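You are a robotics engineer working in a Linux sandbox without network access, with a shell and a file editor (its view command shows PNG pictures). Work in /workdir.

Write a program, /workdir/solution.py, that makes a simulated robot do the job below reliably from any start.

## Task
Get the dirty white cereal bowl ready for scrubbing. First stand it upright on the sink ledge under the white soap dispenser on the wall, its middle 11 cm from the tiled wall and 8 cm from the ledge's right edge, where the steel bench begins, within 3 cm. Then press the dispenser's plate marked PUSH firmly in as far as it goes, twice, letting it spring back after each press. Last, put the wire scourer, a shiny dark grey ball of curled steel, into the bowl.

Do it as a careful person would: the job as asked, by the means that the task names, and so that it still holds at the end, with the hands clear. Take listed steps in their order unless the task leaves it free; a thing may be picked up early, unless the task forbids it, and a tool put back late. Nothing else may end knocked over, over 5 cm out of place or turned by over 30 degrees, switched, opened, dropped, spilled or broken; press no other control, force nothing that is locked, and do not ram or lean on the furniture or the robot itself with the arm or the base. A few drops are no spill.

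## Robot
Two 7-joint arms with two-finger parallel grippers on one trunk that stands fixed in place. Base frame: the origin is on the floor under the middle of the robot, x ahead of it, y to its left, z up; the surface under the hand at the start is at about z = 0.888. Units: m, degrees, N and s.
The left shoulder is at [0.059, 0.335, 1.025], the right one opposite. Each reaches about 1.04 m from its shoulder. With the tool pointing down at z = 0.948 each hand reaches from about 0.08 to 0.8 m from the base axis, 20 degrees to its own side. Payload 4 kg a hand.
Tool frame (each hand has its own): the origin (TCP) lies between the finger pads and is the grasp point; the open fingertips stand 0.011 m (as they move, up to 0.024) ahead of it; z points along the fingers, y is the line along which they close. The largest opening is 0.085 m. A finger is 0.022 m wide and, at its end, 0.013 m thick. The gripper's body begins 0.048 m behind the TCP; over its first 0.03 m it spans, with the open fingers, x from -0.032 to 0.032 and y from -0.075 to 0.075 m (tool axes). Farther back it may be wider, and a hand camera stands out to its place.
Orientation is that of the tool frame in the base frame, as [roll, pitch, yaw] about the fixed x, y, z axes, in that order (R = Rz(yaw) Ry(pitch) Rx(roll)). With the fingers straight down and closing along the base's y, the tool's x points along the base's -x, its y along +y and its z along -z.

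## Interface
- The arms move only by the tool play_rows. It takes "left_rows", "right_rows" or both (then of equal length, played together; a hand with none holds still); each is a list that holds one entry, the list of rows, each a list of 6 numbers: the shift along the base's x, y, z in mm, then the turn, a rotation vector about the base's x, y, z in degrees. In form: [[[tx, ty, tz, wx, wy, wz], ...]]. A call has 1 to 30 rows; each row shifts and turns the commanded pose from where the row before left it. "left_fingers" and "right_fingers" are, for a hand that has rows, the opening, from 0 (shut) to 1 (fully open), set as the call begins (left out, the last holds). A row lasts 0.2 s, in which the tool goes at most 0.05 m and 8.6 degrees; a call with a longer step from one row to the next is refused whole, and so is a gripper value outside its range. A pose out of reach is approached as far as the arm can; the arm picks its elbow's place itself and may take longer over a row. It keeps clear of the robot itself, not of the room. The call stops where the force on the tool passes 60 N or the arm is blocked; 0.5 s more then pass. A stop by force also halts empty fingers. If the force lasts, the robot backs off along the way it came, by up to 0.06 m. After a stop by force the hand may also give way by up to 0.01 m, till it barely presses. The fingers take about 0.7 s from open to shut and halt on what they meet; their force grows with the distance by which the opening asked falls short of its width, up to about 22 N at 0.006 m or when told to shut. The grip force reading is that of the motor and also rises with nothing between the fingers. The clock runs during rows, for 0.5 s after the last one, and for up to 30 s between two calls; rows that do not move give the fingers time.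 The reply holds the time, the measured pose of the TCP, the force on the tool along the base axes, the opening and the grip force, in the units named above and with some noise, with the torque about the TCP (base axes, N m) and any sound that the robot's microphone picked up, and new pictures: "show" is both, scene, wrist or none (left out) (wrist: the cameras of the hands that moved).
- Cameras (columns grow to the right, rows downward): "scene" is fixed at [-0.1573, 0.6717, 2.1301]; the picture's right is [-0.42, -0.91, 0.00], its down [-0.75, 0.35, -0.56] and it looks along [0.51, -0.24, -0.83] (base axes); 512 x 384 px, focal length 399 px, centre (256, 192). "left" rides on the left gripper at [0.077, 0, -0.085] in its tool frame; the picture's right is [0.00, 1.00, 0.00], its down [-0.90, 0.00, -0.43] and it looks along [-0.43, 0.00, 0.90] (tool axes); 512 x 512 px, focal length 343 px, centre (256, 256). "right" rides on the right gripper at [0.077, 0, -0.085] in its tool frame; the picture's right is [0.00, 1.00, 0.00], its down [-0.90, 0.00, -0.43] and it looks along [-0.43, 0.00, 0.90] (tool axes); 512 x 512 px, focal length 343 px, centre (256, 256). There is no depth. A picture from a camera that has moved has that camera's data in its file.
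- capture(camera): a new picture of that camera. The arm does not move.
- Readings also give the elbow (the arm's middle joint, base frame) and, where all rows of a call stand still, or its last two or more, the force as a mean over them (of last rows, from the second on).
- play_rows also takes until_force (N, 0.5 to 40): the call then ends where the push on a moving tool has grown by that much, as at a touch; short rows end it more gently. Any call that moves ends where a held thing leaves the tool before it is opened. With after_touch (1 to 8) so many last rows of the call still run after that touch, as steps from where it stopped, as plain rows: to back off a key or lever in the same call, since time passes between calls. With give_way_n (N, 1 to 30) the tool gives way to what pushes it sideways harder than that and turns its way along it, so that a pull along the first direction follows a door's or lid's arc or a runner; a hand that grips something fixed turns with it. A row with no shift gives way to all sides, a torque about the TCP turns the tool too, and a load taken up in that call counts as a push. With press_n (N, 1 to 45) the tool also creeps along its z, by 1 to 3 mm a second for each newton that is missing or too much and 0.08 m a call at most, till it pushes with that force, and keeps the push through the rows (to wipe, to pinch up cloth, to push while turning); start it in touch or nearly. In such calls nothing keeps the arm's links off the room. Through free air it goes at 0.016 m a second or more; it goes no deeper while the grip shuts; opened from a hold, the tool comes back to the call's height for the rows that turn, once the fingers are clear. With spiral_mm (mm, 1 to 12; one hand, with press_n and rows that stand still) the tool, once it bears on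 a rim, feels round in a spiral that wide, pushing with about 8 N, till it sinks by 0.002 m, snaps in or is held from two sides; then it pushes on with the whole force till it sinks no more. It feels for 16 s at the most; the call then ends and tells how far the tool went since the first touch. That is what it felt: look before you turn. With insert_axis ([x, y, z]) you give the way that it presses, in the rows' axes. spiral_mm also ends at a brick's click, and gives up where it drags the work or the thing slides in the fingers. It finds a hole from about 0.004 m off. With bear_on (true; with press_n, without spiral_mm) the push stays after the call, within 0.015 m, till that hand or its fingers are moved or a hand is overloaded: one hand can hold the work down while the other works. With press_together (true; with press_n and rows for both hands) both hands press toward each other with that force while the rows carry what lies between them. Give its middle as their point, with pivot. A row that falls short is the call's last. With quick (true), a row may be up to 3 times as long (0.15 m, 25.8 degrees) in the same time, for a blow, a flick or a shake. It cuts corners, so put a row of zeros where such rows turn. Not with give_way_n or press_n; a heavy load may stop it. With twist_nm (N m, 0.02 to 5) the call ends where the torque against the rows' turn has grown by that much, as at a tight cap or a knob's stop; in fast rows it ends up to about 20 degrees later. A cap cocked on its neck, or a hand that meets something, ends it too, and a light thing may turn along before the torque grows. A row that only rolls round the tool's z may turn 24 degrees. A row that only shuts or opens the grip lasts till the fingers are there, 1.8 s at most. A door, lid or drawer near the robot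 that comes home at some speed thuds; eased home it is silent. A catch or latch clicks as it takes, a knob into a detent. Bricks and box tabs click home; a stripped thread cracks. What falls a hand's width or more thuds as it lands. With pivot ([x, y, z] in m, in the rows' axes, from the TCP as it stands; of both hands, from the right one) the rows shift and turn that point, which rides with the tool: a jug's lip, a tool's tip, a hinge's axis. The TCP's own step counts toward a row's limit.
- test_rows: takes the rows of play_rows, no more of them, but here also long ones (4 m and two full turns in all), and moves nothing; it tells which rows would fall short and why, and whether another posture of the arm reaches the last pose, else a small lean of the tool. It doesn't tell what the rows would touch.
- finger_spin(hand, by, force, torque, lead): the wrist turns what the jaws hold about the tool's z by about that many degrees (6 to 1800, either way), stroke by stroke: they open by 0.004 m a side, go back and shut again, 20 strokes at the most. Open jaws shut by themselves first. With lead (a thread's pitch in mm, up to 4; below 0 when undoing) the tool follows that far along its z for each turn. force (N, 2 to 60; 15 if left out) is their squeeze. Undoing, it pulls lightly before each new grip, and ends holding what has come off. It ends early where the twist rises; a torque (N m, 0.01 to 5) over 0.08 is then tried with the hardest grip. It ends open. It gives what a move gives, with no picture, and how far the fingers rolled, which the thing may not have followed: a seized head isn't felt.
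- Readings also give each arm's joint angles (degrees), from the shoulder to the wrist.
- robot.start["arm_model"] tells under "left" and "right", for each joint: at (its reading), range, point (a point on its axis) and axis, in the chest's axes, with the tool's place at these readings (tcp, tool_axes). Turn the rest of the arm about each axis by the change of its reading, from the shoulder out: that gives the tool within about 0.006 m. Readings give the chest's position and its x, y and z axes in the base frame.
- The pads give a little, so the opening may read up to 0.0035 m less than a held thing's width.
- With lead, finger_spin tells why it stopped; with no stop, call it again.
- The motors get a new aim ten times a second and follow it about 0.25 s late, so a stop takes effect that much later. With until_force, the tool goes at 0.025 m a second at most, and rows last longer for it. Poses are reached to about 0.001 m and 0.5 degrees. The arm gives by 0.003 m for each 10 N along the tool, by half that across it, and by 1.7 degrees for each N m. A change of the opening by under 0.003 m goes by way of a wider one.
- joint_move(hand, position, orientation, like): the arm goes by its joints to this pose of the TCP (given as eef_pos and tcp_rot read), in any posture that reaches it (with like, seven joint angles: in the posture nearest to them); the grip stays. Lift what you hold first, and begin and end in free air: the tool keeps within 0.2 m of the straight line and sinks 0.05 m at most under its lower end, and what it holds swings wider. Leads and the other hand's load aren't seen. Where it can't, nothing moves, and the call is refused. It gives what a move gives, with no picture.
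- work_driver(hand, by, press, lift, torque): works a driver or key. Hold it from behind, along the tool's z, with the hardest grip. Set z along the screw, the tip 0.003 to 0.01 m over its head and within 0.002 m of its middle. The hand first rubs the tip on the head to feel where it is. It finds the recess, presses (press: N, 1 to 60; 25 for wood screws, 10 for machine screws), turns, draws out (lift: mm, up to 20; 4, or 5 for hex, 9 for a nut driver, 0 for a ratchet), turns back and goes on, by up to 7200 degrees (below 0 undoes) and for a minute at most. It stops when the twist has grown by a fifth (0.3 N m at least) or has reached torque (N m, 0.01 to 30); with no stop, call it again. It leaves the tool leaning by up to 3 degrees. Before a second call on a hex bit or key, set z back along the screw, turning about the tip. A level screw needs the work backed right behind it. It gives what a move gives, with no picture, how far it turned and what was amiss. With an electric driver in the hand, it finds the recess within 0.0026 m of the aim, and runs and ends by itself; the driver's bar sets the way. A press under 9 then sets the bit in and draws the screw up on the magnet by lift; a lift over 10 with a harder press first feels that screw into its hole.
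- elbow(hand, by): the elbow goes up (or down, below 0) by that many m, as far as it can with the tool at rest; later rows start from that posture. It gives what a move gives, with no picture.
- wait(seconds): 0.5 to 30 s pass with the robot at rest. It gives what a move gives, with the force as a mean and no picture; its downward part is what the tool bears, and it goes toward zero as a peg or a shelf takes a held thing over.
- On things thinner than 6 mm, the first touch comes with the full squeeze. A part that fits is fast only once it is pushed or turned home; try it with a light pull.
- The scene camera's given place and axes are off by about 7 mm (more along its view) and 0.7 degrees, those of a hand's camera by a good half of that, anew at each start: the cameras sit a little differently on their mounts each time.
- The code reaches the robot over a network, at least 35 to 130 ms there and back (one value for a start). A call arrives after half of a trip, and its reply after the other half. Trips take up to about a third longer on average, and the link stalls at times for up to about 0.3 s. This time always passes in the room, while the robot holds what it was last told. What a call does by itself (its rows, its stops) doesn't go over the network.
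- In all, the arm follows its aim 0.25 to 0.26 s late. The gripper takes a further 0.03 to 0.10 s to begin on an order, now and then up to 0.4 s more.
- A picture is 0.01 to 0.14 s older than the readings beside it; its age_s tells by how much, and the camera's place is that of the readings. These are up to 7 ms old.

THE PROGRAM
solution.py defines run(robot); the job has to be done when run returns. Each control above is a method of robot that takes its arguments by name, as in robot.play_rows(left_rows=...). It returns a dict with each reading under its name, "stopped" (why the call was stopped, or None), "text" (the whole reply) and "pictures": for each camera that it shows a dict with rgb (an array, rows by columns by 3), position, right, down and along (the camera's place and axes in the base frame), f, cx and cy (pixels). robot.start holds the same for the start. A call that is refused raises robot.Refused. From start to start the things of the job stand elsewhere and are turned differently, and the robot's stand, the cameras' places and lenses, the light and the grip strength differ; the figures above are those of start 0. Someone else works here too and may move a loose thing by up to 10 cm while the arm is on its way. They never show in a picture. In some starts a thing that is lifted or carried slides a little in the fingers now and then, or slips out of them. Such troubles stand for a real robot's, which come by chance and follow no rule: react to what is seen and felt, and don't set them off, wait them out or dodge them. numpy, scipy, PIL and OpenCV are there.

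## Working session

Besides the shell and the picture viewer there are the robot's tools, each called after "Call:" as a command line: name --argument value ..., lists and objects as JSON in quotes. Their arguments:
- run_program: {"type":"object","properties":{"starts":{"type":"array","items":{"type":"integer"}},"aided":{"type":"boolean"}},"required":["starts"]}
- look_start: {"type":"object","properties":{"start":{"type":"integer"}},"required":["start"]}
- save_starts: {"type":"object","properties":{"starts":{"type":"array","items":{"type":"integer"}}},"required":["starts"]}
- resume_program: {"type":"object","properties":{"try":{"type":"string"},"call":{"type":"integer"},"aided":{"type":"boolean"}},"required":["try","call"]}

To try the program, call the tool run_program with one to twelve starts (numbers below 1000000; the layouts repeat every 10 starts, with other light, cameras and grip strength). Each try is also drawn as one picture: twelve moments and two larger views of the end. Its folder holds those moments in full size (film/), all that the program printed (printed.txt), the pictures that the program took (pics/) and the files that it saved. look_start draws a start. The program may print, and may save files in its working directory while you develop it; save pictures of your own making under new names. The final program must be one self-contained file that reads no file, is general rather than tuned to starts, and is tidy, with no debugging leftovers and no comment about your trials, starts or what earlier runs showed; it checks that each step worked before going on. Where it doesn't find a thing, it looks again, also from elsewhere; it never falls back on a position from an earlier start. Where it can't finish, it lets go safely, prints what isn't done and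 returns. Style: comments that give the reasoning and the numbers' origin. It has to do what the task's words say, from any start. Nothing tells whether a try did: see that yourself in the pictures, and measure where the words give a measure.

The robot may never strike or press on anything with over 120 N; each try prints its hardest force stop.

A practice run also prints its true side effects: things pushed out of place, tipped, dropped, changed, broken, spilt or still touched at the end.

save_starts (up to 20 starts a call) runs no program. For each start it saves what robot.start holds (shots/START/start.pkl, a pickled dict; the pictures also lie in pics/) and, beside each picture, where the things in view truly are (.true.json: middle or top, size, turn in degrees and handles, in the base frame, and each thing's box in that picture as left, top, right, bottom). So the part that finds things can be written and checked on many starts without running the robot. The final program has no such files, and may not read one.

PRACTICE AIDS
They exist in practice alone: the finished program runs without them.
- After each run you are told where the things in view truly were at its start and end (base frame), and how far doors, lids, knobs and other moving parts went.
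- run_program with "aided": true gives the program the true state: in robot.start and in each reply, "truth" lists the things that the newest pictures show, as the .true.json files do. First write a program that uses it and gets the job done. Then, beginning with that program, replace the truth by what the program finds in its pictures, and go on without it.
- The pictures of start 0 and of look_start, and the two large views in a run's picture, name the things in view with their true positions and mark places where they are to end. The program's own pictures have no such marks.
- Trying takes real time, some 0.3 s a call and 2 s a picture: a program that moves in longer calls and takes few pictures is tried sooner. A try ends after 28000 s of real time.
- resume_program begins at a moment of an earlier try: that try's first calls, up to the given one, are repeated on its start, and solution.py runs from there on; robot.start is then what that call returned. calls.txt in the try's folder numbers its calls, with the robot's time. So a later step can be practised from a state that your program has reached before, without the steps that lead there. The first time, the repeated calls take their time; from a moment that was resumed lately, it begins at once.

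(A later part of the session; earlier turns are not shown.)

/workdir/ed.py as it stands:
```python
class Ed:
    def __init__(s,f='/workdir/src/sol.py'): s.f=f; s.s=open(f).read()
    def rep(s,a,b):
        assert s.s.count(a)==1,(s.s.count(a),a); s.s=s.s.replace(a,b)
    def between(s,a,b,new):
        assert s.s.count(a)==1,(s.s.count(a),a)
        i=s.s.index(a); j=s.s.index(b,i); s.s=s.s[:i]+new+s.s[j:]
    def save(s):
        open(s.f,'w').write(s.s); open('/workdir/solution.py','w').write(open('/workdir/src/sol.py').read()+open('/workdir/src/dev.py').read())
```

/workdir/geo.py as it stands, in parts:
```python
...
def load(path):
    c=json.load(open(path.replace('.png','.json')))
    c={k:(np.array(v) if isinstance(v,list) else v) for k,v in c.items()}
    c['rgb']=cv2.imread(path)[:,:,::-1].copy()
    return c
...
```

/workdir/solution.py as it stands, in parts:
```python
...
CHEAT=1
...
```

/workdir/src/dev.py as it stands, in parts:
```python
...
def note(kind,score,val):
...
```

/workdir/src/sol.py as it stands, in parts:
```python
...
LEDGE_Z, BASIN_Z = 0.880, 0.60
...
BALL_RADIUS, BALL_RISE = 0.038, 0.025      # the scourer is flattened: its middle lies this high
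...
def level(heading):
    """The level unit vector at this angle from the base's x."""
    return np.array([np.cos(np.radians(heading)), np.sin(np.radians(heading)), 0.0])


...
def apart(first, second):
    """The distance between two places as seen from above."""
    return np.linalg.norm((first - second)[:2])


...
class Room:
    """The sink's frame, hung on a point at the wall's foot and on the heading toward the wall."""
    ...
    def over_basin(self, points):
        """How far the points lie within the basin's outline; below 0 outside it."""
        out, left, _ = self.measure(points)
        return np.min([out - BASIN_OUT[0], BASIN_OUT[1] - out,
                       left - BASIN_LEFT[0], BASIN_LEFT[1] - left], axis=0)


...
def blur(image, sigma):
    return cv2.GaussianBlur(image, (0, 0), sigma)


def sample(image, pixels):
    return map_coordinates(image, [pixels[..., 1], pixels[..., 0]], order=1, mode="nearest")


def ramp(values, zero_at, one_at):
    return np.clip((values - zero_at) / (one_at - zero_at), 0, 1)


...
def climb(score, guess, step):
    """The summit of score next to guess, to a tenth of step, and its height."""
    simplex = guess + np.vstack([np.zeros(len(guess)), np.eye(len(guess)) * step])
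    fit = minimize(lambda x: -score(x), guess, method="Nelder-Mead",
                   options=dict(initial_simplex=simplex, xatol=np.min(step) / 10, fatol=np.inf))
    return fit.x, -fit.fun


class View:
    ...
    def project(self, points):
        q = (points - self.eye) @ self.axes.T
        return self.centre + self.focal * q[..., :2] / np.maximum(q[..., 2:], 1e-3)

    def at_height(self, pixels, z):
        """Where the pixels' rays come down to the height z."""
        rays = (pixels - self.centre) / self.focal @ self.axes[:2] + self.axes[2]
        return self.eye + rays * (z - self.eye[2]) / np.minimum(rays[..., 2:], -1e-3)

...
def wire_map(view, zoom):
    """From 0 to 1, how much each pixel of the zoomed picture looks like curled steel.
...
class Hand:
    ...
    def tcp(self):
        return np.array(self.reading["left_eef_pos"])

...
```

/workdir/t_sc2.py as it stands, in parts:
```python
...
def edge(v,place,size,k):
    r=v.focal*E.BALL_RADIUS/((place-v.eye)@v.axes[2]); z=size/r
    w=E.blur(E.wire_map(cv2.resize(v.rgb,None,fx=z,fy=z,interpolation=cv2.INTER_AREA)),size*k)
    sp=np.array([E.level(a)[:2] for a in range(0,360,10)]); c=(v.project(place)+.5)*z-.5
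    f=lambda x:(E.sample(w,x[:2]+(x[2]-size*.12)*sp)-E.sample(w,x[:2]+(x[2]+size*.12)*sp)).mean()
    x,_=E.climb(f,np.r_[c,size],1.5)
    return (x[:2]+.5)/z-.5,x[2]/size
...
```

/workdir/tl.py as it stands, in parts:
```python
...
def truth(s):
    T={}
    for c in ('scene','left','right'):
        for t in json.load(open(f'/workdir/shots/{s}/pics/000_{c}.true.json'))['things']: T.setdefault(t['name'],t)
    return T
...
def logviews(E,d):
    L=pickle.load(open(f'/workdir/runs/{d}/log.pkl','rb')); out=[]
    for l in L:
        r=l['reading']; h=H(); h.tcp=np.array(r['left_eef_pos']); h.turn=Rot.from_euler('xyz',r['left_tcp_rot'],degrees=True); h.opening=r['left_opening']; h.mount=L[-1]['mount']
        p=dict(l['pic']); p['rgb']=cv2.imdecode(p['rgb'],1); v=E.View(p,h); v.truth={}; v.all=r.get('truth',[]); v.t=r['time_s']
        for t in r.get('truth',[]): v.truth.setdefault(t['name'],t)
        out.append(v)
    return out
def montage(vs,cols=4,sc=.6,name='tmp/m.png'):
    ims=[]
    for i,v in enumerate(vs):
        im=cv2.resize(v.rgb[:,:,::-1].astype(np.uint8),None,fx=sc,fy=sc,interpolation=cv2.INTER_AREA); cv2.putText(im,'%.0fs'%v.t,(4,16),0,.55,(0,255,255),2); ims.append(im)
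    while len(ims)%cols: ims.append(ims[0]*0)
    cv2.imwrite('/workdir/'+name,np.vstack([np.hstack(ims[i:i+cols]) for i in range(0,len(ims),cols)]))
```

Call:
run_program --starts '[40,41,42,43,44,46]' --aided true

```text
start 40: the program ran to its end; ended at 223 s after 101 calls; force stops 0; side effects: none; picture: runs/016_start40/film.png
truly, at the start (base frame, m): cereal bowl middle [0.38, 0.395, 0.914], turned -90.0 degrees; sink ledge top [0.54, 0.395, 0.88], turned -90.0 degrees; dish soap dispenser push pad middle [0.802, 0.36, 1.172], slid to -0.0 (shut 0.0, open 0.012); wire scourer middle [0.77, 1.032, 0.905]; dish brush middle [0.528, -0.33, 0.908], turned 86.0 degrees; teaspoon middle [0.48, -0.435, 0.895], turned -88.0 degrees; ramekin middle [0.595, -0.1, 0.935], turned -90.0 degrees; sponge middle [0.69, -0.25, 0.904]; spoon middle [0.48, 0.02, 0.897], turned -86.0 degrees; dinner plate middle [0.71, -0.48, 0.9], turned -90.0 degrees
truly, at the end (base frame, m): cereal bowl middle [0.79, 0.376, 0.914], turned -60.0 degrees; sink ledge top [0.54, 0.395, 0.88], turned -90.0 degrees; dish soap dispenser push pad middle [0.802, 0.36, 1.172], slid to -0.0 (shut 0.0, open 0.012); wire scourer middle [0.79, 0.376, 0.916]; dish brush middle [0.528, -0.33, 0.908], turned 86.0 degrees; teaspoon middle [0.48, -0.435, 0.895], turned -88.0 degrees; mug middle [0.595, 0.16, 0.959], turned 60.0 degrees; spray trigger middle [0.834, 0.583, 1.112], turned to -0.0 degrees (shut 0.0, open 20.0); spray head middle [0.83, 0.607, 1.023], turned -80.0 degrees; ramekin middle [0.595, -0.1, 0.935], turned -90.0 degrees; sponge middle [0.69, -0.25, 0.904]; tap lever middle [0.75, 0.688, 0.979], turned to 0.0 degrees (shut 0.0, open 38.0); spoon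 middle [0.48, 0.02, 0.897], turned -86.0 degrees; spray bottle middle [0.826, 0.628, 0.998], turned -80.0 degrees; tap spout middle [0.729, 0.77, 1.199], turned to 0.0 degrees (shut -55.0, open 55.0); dish rack middle [0.675, 0.04, 0.951], turned -90.0 degrees
truly, parts that move: dish soap dispenser push pad slides from 0 (shut) to 12 (open) mm: -0 at the start, -0 to 12 on the way, -0 at the end; spray trigger turns from 0 (shut) to 20 (open) degrees: -0 at the start, -0 to -0 on the way, -0 at the end; tap spout turns from -55 (shut) to 55 (open) degrees: 0 at the start, 0 to 0 on the way, 0 at the end; tap lever turns from 0 (shut) to 38 (open) degrees: 0 at the start, 0 to 0 on the way, 0 at the end; tap heat knob turns from 0 (shut) to 60 (open) degrees: -0 at the start, -0 to -0 on the way, -0 at the end; cream cleaner flip lid turns from 0 (shut) to 165 (open) degrees: 150 at the start, 150 to 150 on the way, 150 at the end
Hitch: dropped at A.
lies at [0.35  0.72  0.618]
(truth) (truth) (truth) (truth) Done.
cpu 29 sim 223.0

start 41: the program ran to its end; ended at 210 s after 99 calls; force stops 0; side effects: none; picture: runs/016_start41/film.png
truly, at the start (base frame, m): cereal bowl middle [0.348, 0.353, 0.914], turned -178.0 degrees; sink ledge top [0.54, 0.345, 0.88], turned -90.0 degrees; dish soap dispenser push pad middle [0.802, 0.31, 1.172], slid to -0.0 (shut 0.0, open 0.012); wire scourer middle [0.77, 0.982, 0.905]; dish brush middle [0.528, -0.38, 0.908], turned 86.0 degrees; teaspoon middle [0.48, -0.485, 0.895], turned -88.0 degrees; ramekin middle [0.595, -0.15, 0.935], turned -90.0 degrees; spoon middle [0.48, -0.03, 0.897], turned -86.0 degrees; sponge middle [0.69, -0.3, 0.904]
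truly, at the end (base frame, m): cereal bowl middle [0.79, 0.323, 0.914], turned -128.0 degrees; sink ledge top [0.54, 0.345, 0.88], turned -90.0 degrees; dish soap dispenser push pad middle [0.802, 0.31, 1.172], slid to -0.0 (shut 0.0, open 0.012); wire scourer middle [0.783, 0.324, 0.916]; dish brush middle [0.528, -0.38, 0.908], turned 86.0 degrees; teaspoon middle [0.48, -0.485, 0.895], turned -88.0 degrees; mug middle [0.595, 0.11, 0.959], turned 60.0 degrees; ramekin middle [0.595, -0.15, 0.935], turned -90.0 degrees; spray trigger middle [0.834, 0.533, 1.112], turned to -0.0 degrees (shut 0.0, open 20.0); spray head middle [0.83, 0.557, 1.023], turned -80.0 degrees; spoon middle [0.48, -0.03, 0.897], turned -86.0 degrees; sponge middle [0.69, -0.3, 0.904]; tap lever middle [0.75, 0.638, 0.979], turned to 0.0 degrees (shut 0.0, open 38.0); spray bottle middle [0.826, 0.578, 0.998], turned -80.0 degrees; tap spout middle [0.729, 0.72, 1.199], turned to 0.0 degrees (shut -55.0, open 55.0); dish rack middle [0.675, -0.01, 0.951], turned -90.0 degrees
truly, parts that move: dish soap dispenser push pad slides from 0 (shut) to 12 (open) mm: -0 at the start, -0 to 12 on the way, -0 at the end; spray trigger turns from 0 (shut) to 20 (open) degrees: -0 at the start, -0 to -0 on the way, -0 at the end; tap spout turns from -55 (shut) to 55 (open) degrees: 0 at the start, 0 to 0 on the way, 0 at the end; tap lever turns from 0 (shut) to 38 (open) degrees: 0 at the start, 0 to 0 on the way, 0 at the end; tap heat knob turns from 0 (shut) to 60 (open) degrees: -0 at the start, -0 to -0 on the way, -0 at the end; cream cleaner flip lid turns from 0 (shut) to 165 (open) degrees: 150 at the start, 150 to 150 on the way, 150 at the end
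Hitch: dropped at B.
lies at [0.196 0.622 0.618]
(truth) (truth) (truth) (truth) Done.
cpu 27 sim 209.6

start 42: the program ran to its end; ended at 206 s after 104 calls; force stops 0; side effects: none; picture: runs/016_start42/film.png
truly, at the start (base frame, m): cereal bowl middle [0.355, 0.273, 0.914], turned 179.0 degrees; sink ledge top [0.59, 0.295, 0.88], turned -90.0 degrees; dish soap dispenser push pad middle [0.852, 0.26, 1.172], slid to -0.0 (shut 0.0, open 0.012); wire scourer middle [0.82, 0.932, 0.905]; dish brush middle [0.578, -0.43, 0.908], turned 86.0 degrees; teaspoon middle [0.53, -0.535, 0.895], turned -88.0 degrees; spoon middle [0.53, -0.08, 0.897], turned -86.0 degrees; ramekin middle [0.645, -0.2, 0.935], turned -90.0 degrees; sponge middle [0.74, -0.35, 0.904]
truly, at the end (base frame, m): cereal bowl middle [0.846, 0.268, 0.914], turned -142.0 degrees; sink ledge top [0.59, 0.295, 0.88], turned -90.0 degrees; dish soap dispenser push pad middle [0.852, 0.26, 1.172], slid to -0.0 (shut 0.0, open 0.012); wire scourer middle [0.846, 0.282, 0.918]; dish brush middle [0.578, -0.43, 0.908], turned 86.0 degrees; mug middle [0.645, 0.06, 0.959], turned 60.0 degrees; spray trigger middle [0.884, 0.483, 1.112], turned to -0.0 degrees (shut 0.0, open 20.0); teaspoon middle [0.53, -0.535, 0.895], turned -88.0 degrees; spoon middle [0.53, -0.08, 0.897], turned -86.0 degrees; ramekin middle [0.645, -0.2, 0.935], turned -90.0 degrees; spray head middle [0.88, 0.507, 1.023], turned -80.0 degrees; tap lever middle [0.8, 0.588, 0.979], turned to 0.0 degrees (shut 0.0, open 38.0); spray bottle middle [0.876, 0.528, 0.998], turned -80.0 degrees; dish rack middle [0.725, -0.06, 0.951], turned -90.0 degrees; tap spout middle [0.779, 0.67, 1.199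], turned to 0.0 degrees (shut -55.0, open 55.0); sponge middle [0.74, -0.35, 0.904]
truly, parts that move: dish soap dispenser push pad slides from 0 (shut) to 12 (open) mm: -0 at the start, -0 to 12 on the way, -0 at the end; spray trigger turns from 0 (shut) to 20 (open) degrees: -0 at the start, -0 to -0 on the way, -0 at the end; tap spout turns from -55 (shut) to 55 (open) degrees: 0 at the start, 0 to 0 on the way, 0 at the end; tap lever turns from 0 (shut) to 38 (open) degrees: 0 at the start, 0 to 0 on the way, 0 at the end; tap heat knob turns from 0 (shut) to 60 (open) degrees: -0 at the start, -0 to -0 on the way, -0 at the end; cream cleaner flip lid turns from 0 (shut) to 165 (open) degrees: 150 at the start, 150 to 150 on the way, 150 at the end
Hitch: the bowl is no longer where it was.
Hitch: dropped at C.
lies at [0.354 0.474 0.617]
(truth) (truth) (truth) (truth) Done.
cpu 31 sim 206.1

start 43: the program ran to its end; ended at 201 s after 98 calls; force stops 0; side effects: none; picture: runs/016_start43/film.png
truly, at the start (base frame, m): cereal bowl middle [0.356, 0.345, 0.914], turned -90.0 degrees; sink ledge top [0.54, 0.345, 0.88], turned -90.0 degrees; dish soap dispenser push pad middle [0.802, 0.31, 1.172], slid to -0.0 (shut 0.0, open 0.012); wire scourer middle [0.77, 0.982, 0.905]; dish brush middle [0.528, -0.38, 0.908], turned 86.0 degrees; teaspoon middle [0.48, -0.485, 0.895], turned -88.0 degrees; ramekin middle [0.595, -0.15, 0.935], turned -90.0 degrees; spoon middle [0.48, -0.03, 0.897], turned -86.0 degrees; sponge middle [0.69, -0.3, 0.904]
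truly, at the end (base frame, m): cereal bowl middle [0.79, 0.322, 0.914], turned -40.0 degrees; sink ledge top [0.54, 0.345, 0.88], turned -90.0 degrees; dish soap dispenser push pad middle [0.802, 0.31, 1.172], slid to -0.0 (shut 0.0, open 0.012); wire scourer middle [0.796, 0.32, 0.915]; dish brush middle [0.528, -0.38, 0.908], turned 86.0 degrees; teaspoon middle [0.48, -0.485, 0.895], turned -88.0 degrees; mug middle [0.595, 0.11, 0.959], turned 60.0 degrees; ramekin middle [0.595, -0.15, 0.935], turned -90.0 degrees; spray trigger middle [0.834, 0.533, 1.112], turned to -0.0 degrees (shut 0.0, open 20.0); spray head middle [0.83, 0.557, 1.023], turned -80.0 degrees; spoon middle [0.48, -0.03, 0.897], turned -86.0 degrees; sponge middle [0.69, -0.3, 0.904]; tap lever middle [0.75, 0.638, 0.979], turned to 0.0 degrees (shut 0.0, open 38.0); spray bottle middle [0.826, 0.578, 0.998], turned -80.0 degrees; tap spout middle [0.729, 0.72, 1.199], turned to 0.0 degrees (shut -55.0, open 55.0); dish rack middle [0.675, -0.01, 0.951], turned -90.0 degrees
truly, parts that move: dish soap dispenser push pad slides from 0 (shut) to 12 (open) mm: -0 at the start, -0 to 12 on the way, -0 at the end; spray trigger turns from 0 (shut) to 20 (open) degrees: -0 at the start, -0 to -0 on the way, -0 at the end; tap spout turns from -55 (shut) to 55 (open) degrees: 0 at the start, 0 to 0 on the way, 0 at the end; tap lever turns from 0 (shut) to 38 (open) degrees: 0 at the start, 0 to 0 on the way, 0 at the end; tap heat knob turns from 0 (shut) to 60 (open) degrees: -0 at the start, -0 to -0 on the way, -0 at the end; cream cleaner flip lid turns from 0 (shut) to 165 (open) degrees: 150 at the start, 150 to 150 on the way, 150 at the end
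Hitch: dropped at D.
lies at [0.502 0.333 0.622]
Done.
cpu 30 sim 200.7

start 44: the program ran to its end; ended at 239 s after 108 calls; force stops 0; side effects: none; picture: runs/016_start44/film.png
truly, at the start (base frame, m): cereal bowl middle [0.371, 0.345, 0.914], turned -90.0 degrees; sink ledge top [0.54, 0.345, 0.88], turned -90.0 degrees; dish soap dispenser push pad middle [0.802, 0.31, 1.172], slid to -0.0 (shut 0.0, open 0.012); wire scourer middle [0.77, 0.982, 0.905]; dish brush middle [0.528, -0.38, 0.908], turned 86.0 degrees; teaspoon middle [0.48, -0.485, 0.895], turned -88.0 degrees; ramekin middle [0.595, -0.15, 0.935], turned -90.0 degrees; spoon middle [0.48, -0.03, 0.897], turned -86.0 degrees; sponge middle [0.69, -0.3, 0.904]
truly, at the end (base frame, m): cereal bowl middle [0.79, 0.324, 0.914], turned -40.0 degrees; sink ledge top [0.54, 0.345, 0.88], turned -90.0 degrees; dish soap dispenser push pad middle [0.802, 0.31, 1.172], slid to -0.0 (shut 0.0, open 0.012); wire scourer middle [0.789, 0.325, 0.916]; dish brush middle [0.528, -0.38, 0.908], turned 86.0 degrees; teaspoon middle [0.48, -0.485, 0.895], turned -88.0 degrees; mug middle [0.595, 0.11, 0.959], turned 60.0 degrees; spray trigger middle [0.834, 0.533, 1.112], turned to -0.0 degrees (shut 0.0, open 20.0); ramekin middle [0.595, -0.15, 0.935], turned -90.0 degrees; spray head middle [0.83, 0.557, 1.023], turned -80.0 degrees; spoon middle [0.48, -0.03, 0.897], turned -86.0 degrees; sponge middle [0.69, -0.3, 0.904]; tap lever middle [0.75, 0.638, 0.979], turned to 0.0 degrees (shut 0.0, open 38.0); spray bottle middle [0.826, 0.578, 0.998], turned -80.0 degrees; tap spout middle [0.729, 0.72, 1.199], turned to 0.0 degrees (shut -55.0, open 55.0); dish rack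 middle [0.675, -0.01, 0.951], turned -90.0 degrees
truly, parts that move: dish soap dispenser push pad slides from 0 (shut) to 12 (open) mm: -0 at the start, -0 to 12 on the way, -0 at the end; spray trigger turns from 0 (shut) to 20 (open) degrees: -0 at the start, -0 to -0 on the way, -0 at the end; tap spout turns from -55 (shut) to 55 (open) degrees: 0 at the start, 0 to 0 on the way, 0 at the end; tap lever turns from 0 (shut) to 38 (open) degrees: 0 at the start, 0 to 0 on the way, 0 at the end; tap heat knob turns from 0 (shut) to 60 (open) degrees: -0 at the start, -0 to -0 on the way, -0 at the end; cream cleaner flip lid turns from 0 (shut) to 165 (open) degrees: 150 at the start, 150 to 150 on the way, 150 at the end
Hitch: dropped at E.
lies at [0.338 0.059 0.901]
(truth) (truth) (truth) (truth) Done.
cpu 37 sim 238.9

start 46: the program ran to its end; ended at 355 s after 151 calls; force stops 0; side effects: none; picture: runs/016_start46/film.png
truly, at the start (base frame, m): cereal bowl middle [0.437, 0.345, 0.914], turned 178.0 degrees; dish soap dispenser push pad middle [0.802, 0.31, 1.172], slid to -0.0 (shut 0.0, open 0.012); wire scourer middle [0.77, 0.982, 0.905]; dish brush middle [0.528, -0.38, 0.908], turned 86.0 degrees; teaspoon middle [0.48, -0.485, 0.895], turned -88.0 degrees; ramekin middle [0.595, -0.15, 0.935], turned -90.0 degrees; spoon middle [0.48, -0.03, 0.897], turned -86.0 degrees; sponge middle [0.69, -0.3, 0.904]
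truly, at the end (base frame, m): cereal bowl middle [0.792, 0.322, 0.914], turned -172.0 degrees; sink ledge top [0.54, 0.345, 0.88], turned -90.0 degrees; dish soap dispenser push pad middle [0.802, 0.31, 1.172], slid to -0.0 (shut 0.0, open 0.012); wire scourer middle [0.311, 0.328, 0.901]; dish brush middle [0.528, -0.38, 0.908], turned 86.0 degrees; teaspoon middle [0.48, -0.485, 0.895], turned -88.0 degrees; ramekin middle [0.595, -0.15, 0.935], turned -90.0 degrees; spoon middle [0.48, -0.03, 0.897], turned -86.0 degrees; sponge middle [0.69, -0.3, 0.904]; mug middle [0.595, 0.11, 0.959], turned 60.0 degrees
truly, parts that move: dish soap dispenser push pad slides from 0 (shut) to 12 (open) mm: -0 at the start, -0 to 12 on the way, -0 at the end; spray trigger turns from 0 (shut) to 20 (open) degrees: -0 at the start, -0 to -0 on the way, -0 at the end; tap spout turns from -55 (shut) to 55 (open) degrees: 0 at the start, 0 to 0 on the way, 0 at the end; tap lever turns from 0 (shut) to 38 (open) degrees: 0 at the start, 0 to 0 on the way, 0 at the end; tap heat knob turns from 0 (shut) to 60 (open) degrees: -0 at the start, -0 to -0 on the way, -0 at the end; cream cleaner flip lid turns from 0 (shut) to 165 (open) degrees: 150 at the start, 150 to 150 on the way, 150 at the end
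Hitch: the bowl is no longer where it was.
Hitch: dropped at G.
lies at [0.589 0.092 0.901]
(truth) Hitch: the scourer is out of reach.
(truth) Hitch: the scourer is out of reach.
(truth) Hitch: the scourer is out of reach.
(truth) Hitch: the scourer is out of reach.
(truth) Hitch: the scourer is out of reach.
Stopped: 6 attempts failed. Not done: the scourer into the bowl; the last check of the bowl's place.
cpu 72 sim 355.2
```

```bash
cd /workdir
cat > mkds2.py <<'E'
import sys; sys.path.insert(0,'/workdir')
from tl import *; import sol
out=[]
for d in sorted(sum([glob.glob(f'runs/{n}_*') for n in sys.argv[1:]],[])):
    vs=logviews(sol,d[5:]); seam=[v for v in vs if 'dish soap dispenser push pad' in v.truth][0].truth['dish soap dispenser push pad']['handles'][0]
    room=sol.Room(np.array([seam[0]+.104,seam[1]-.07,0]),0); on=False; poses=[]
    for v in vs:
        on|=v.tcp[1]>.6
        if not on or v.opening<.06: continue
        c=np.array(v.truth['wire scourer']['centre']) if 'wire scourer' in v.truth else None
        key=(tuple(np.round(v.tcp/.02)),None if c is None else tuple(np.round(c,2)))
        if key in poses: continue
        poses.append(key); out.append((d[5:],v,room,c))
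pickle.dump(out,open('tmp/ds2.pkl','wb')); print(len(out))
sel=[v for d,v,r,c in out if c is not None and d.startswith('016') and (c[2]<.7 or .85<c[2]<.91 and c[1]<.5)]
print(len(sel)); montage(sel[:18],6,.62)
E
python mkds2.py 015 016
```

```text
112
28
```

View /workdir/tmp/m.png

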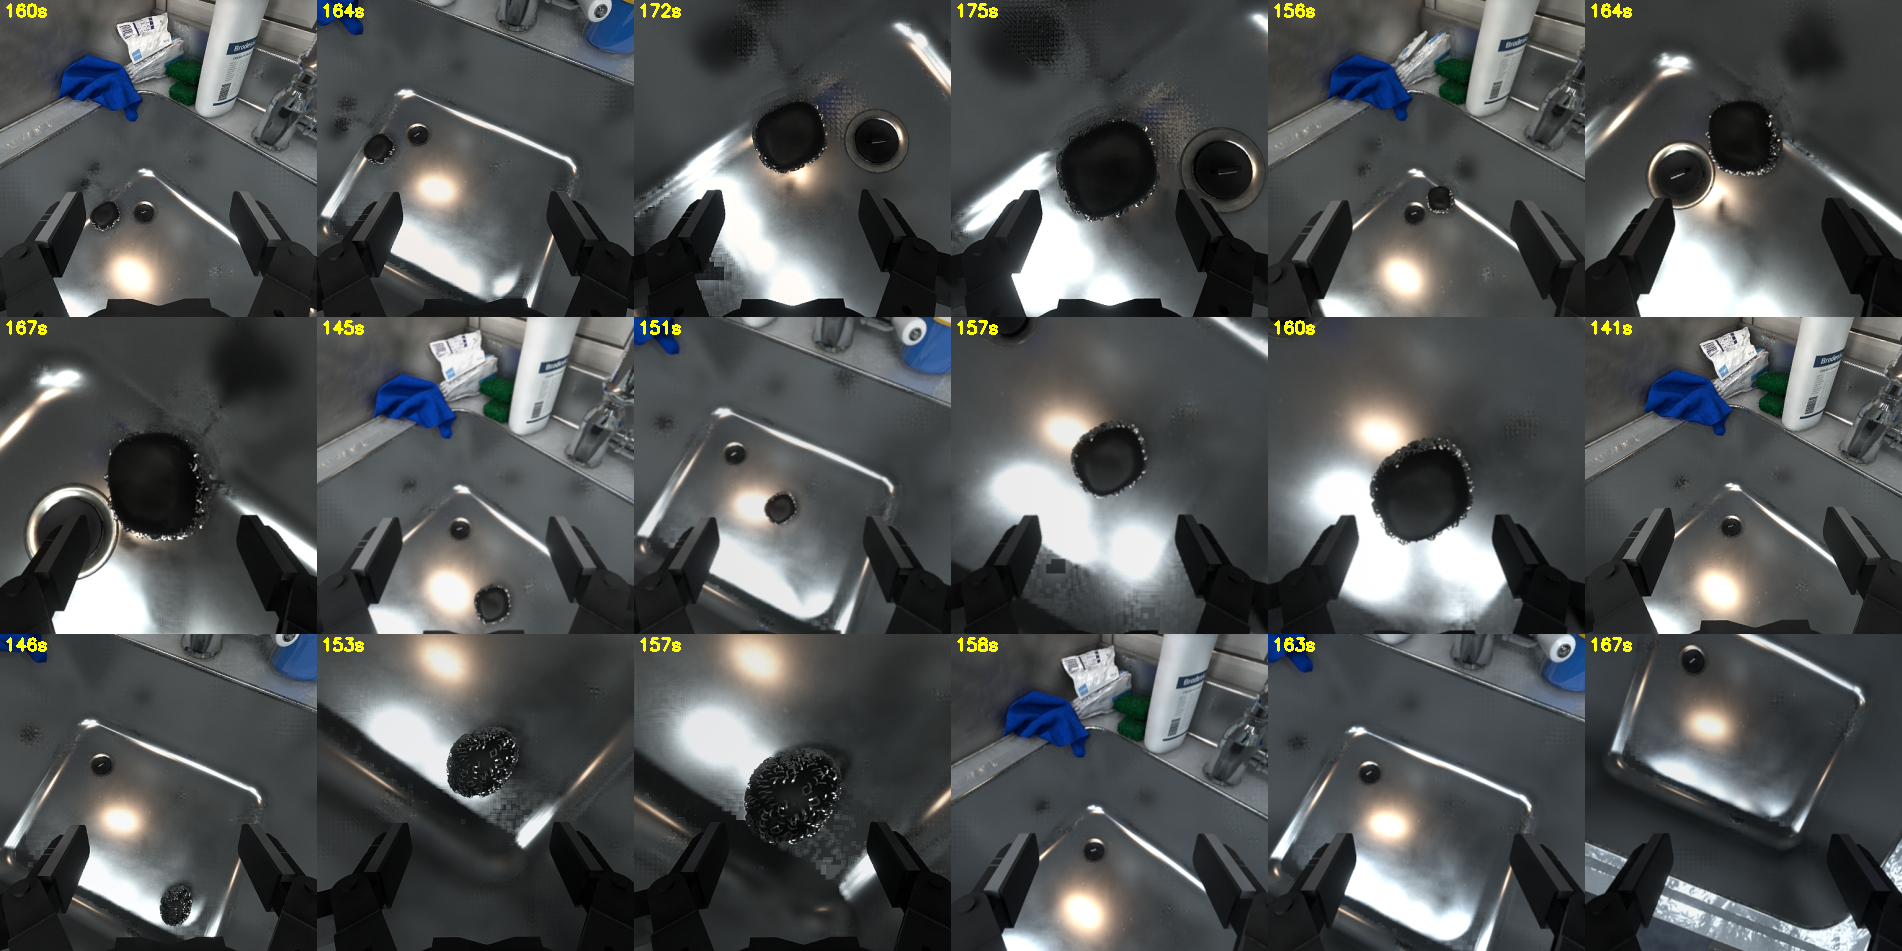

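```bash
cd /workdir && python - <<'E'
from ed import Ed
e=Ed()
e.between('def wire_map(view, zoom):','# ---------------------------------------------------------------- moving','''def scourer_maps(view, zoom):
    """For each pixel of the zoomed picture: how much it looks like curled steel (0 to 1), how free
    of colour it is (0 to 1), and the logarithm of its brightness with the sparkle taken out.

    Curls have edges in all directions (unlike seams and rims), no colour (unlike the cloth and the
    green pads) and gaps darker than most of the picture (unlike print and glare).
    """
    rgb = cv2.resize(view.rgb, None, fx=zoom, fy=zoom, interpolation=cv2.INTER_AREA)
    grey = blur(np.log(rgb.mean(axis=2) + 10), 0.7)
    du, dv = np.gradient(grey)
    uu, vv, uv = (blur(product, 2.5) for product in (du * du, dv * dv, du * dv))
    curly = np.sqrt(np.abs((uu + vv) / 2 - np.hypot((uu - vv) / 2, uv)))
    tint = np.log(blur(rgb, 1.5) + 10)
    tint -= tint.mean(axis=2, keepdims=True)
    # The picture is mostly steel, so its median tint is the camera's colour cast.
    plain = ramp(np.linalg.norm(tint - np.median(tint, axis=(0, 1)), axis=2), 0.25, 0.12)
    shade = blur(cv2.erode(grey, np.ones((3, 3), np.uint8)), 1.5)
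    return ramp(curly, 0.015, 0.06) * plain * ramp(np.median(grey) - shade, 0.0, 0.35), plain, shade


def find_scourer(view, room):
    """The scourer's middle, on the worktop or the basin's floor.

    From above it is a lone disc, curly throughout. Its underside, which a fall may turn up, is a
    bare dark disc with a sharp edge. Either must have the size that the ball would show there.
    """
    def radius_at(places):
        return view.focal * BALL_RADIUS / ((places - view.eye) @ view.axes[2])

    def ring(image, share):
        return np.array([cv2.remap(image, pixels + step, None, cv2.INTER_LINEAR, borderMode=cv2.BORDER_REPLICATE)
                         for step in share * size * spokes[::2]])

    spokes = np.array([level(angle)[:2] for angle in range(0, 360, 15)], np.float32)
    size = 22       # pictures are zoomed to this radius, at which a curl is still a pixel thick
    best, ball, upturned = 0.0, None, False
    for radius in np.geomspace(16, 100, 13):
        zoom = size / radius
        wire, plain, shade = scourer_maps(view, zoom)
        pixels = np.dstack(np.indices(wire.shape, np.float32)[::-1])
        wire = blur(wire, 3.5)
        inside = ring(wire, 0.6)
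        curly = (inside.mean(axis=0) + inside.min(axis=0)) / 2 - ring(wire, 1.4).mean(axis=0)
        # The drain's plug is a dark disc too, but it has a bright handle in its middle.
        around = ring(shade, 1.25)
        bare = (ramp(around - ring(shade, 0.8), 0.05, 0.3).mean(axis=0) * ring(plain, 0.6).mean(axis=0)
                * ramp(np.median(around, axis=0) - shade, 0.1, 0.3) * ramp(wire, 0.45, 0.15))
        score = np.maximum(curly, bare - 0.15)
        top, low = (view.at_height((pixels + 0.5) / zoom - 0.5, z + BALL_RISE) for z in (LEDGE_Z, BASIN_Z))
        falls = room.over_basin(top) > BALL_RADIUS
        places = np.where(falls[..., None], low, top)
        score *= (np.abs(radius_at(places) / radius - 1) < 0.1) & (~falls | (room.over_basin(low) > 0))
        peak = np.unravel_index(np.argmax(score), score.shape)
        if score[peak] > best:
            best, ball, upturned = score[peak], places[peak], score[peak] > curly[peak]
    if best < 0.65:
        note("scourer" + "-up" * int(upturned), best, ball)
        return None

    # The disc's edge gives its middle more finely than its body does.
    size = 36
    zoom = size / radius_at(ball)
    wire, _, shade = scourer_maps(view, zoom)
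    body = -shade if upturned else blur(wire, 2.0)

    def contrast(circle):
        inner, outer = (sample(body, circle[:2] + (circle[2] + step) * spokes) for step in (-4, 4))
        return np.mean(np.tanh((inner - outer) / 0.4) if upturned else inner - outer)

    circle, _ = climb(contrast, np.append((view.project(ball) + 0.5) * zoom - 0.5, size), 1.5)
    ball = view.at_height((circle[:2] + 0.5) / zoom - 0.5, ball[2])
    note("scourer" + "-up" * int(upturned), best, ball)
    return ball


''')
e.save()
E
cat > t_sc3.py <<'E'
import sys; sys.path.insert(0,'/workdir')
from tl import *; import sol,time
from multiprocessing import Pool
cv2.setNumThreads(1)
D=pickle.load(open('tmp/ds2.pkl','rb')); last=[]
sol.note=lambda k,s,v: last.append((k,s,v))
def one(i):
    d,v,room,c=D[i]; t=time.process_time(); sol.find_scourer(v,room); return last[-1]+(time.process_time()-t,)
R=Pool(2).map(one,range(len(D))); hit={}; bad=[]
for (d,v,room,c),(k,s,p,t) in zip(D,R):
    e=1e3 if c is None or p is None else sol.apart(p,c)*1000
    where='none' if c is None else 'basin' if c[2]<.7 else 'corner' if c[1]>.8 else 'bowl' if c[2]>.908 else 'ledge'
    if e<30: hit.setdefault((where,k),[]).append((round(float(s),2),round(e)))
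    else:
        px=None if c is None else v.project(c); vis=px is not None and (px>25).all() and (px<487).all()
        hit.setdefault(('MISS' if vis else 'false',k),[]).append((round(float(s),2),d[-2:]+'@%.0f'%v.t))
    if (e<30 and s<.7) or (e>=30 and s>.55): bad.append((v,p,s,e))
for k,x in sorted(hit.items()): x.sort(); print(k,len(x),x[-6:] if k[0]=='false' else x[:9],'' if k[0] in('false','MISS') else 'maxerr %d'%max(a[1] for a in x))
print('cpu',np.mean([r[3] for r in R]))
for v,p,s,e in bad:
    cv2.circle(v.rgb,tuple(int(x) for x in v.project(p)),12,(0,255,0) if e<30 else (255,0,0),2); cv2.putText(v.rgb,'%.2f'%s,(380,30),0,1,(255,255,0),2)
if bad: montage([b[0] for b in bad[:12]],6,.6)
E
time python t_sc3.py
```

```text
('MISS', 'scourer-up') 3 [(0.64, '42@200'), (0.66, '46@182'), (0.72, '37@184')] 
('basin', 'scourer') 3 [(0.76, 0), (0.87, 4), (0.89, 6)] maxerr 6
('basin', 'scourer-up') 11 [(0.85, 3), (0.85, 3), (0.85, 3), (0.85, 4), (0.85, 4), (0.85, 4), (0.85, 4), (0.85, 4), (0.85, 4)] maxerr 7
('bowl', 'scourer') 2 [(0.79, 14), (0.9, 2)] maxerr 14
('bowl', 'scourer-up') 18 [(0.68, 8), (0.74, 14), (0.75, 12), (0.76, 15), (0.77, 11), (0.8, 11), (0.8, 12), (0.82, 14), (0.83, 3)] maxerr 17
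('corner', 'scourer') 36 [(0.84, 4), (0.84, 6), (0.84, 7), (0.85, 4), (0.85, 5), (0.86, 4), (0.87, 4), (0.88, 5), (0.88, 5)] maxerr 8
('false', 'scourer-up') 34 [(0.71, '46@149'), (0.71, '46@154'), (0.72, '43@141'), (0.73, '37@163'), (0.74, '34@157'), (0.77, '44@158')] 
('ledge', 'scourer-up') 5 [(0.85, 3), (0.85, 4), (0.85, 5), (0.85, 6), (0.85, 7)] maxerr 7
cpu 3.5341147780267845
real	3m23.419s
user	5m54.725s
sys	0m43.175s
```

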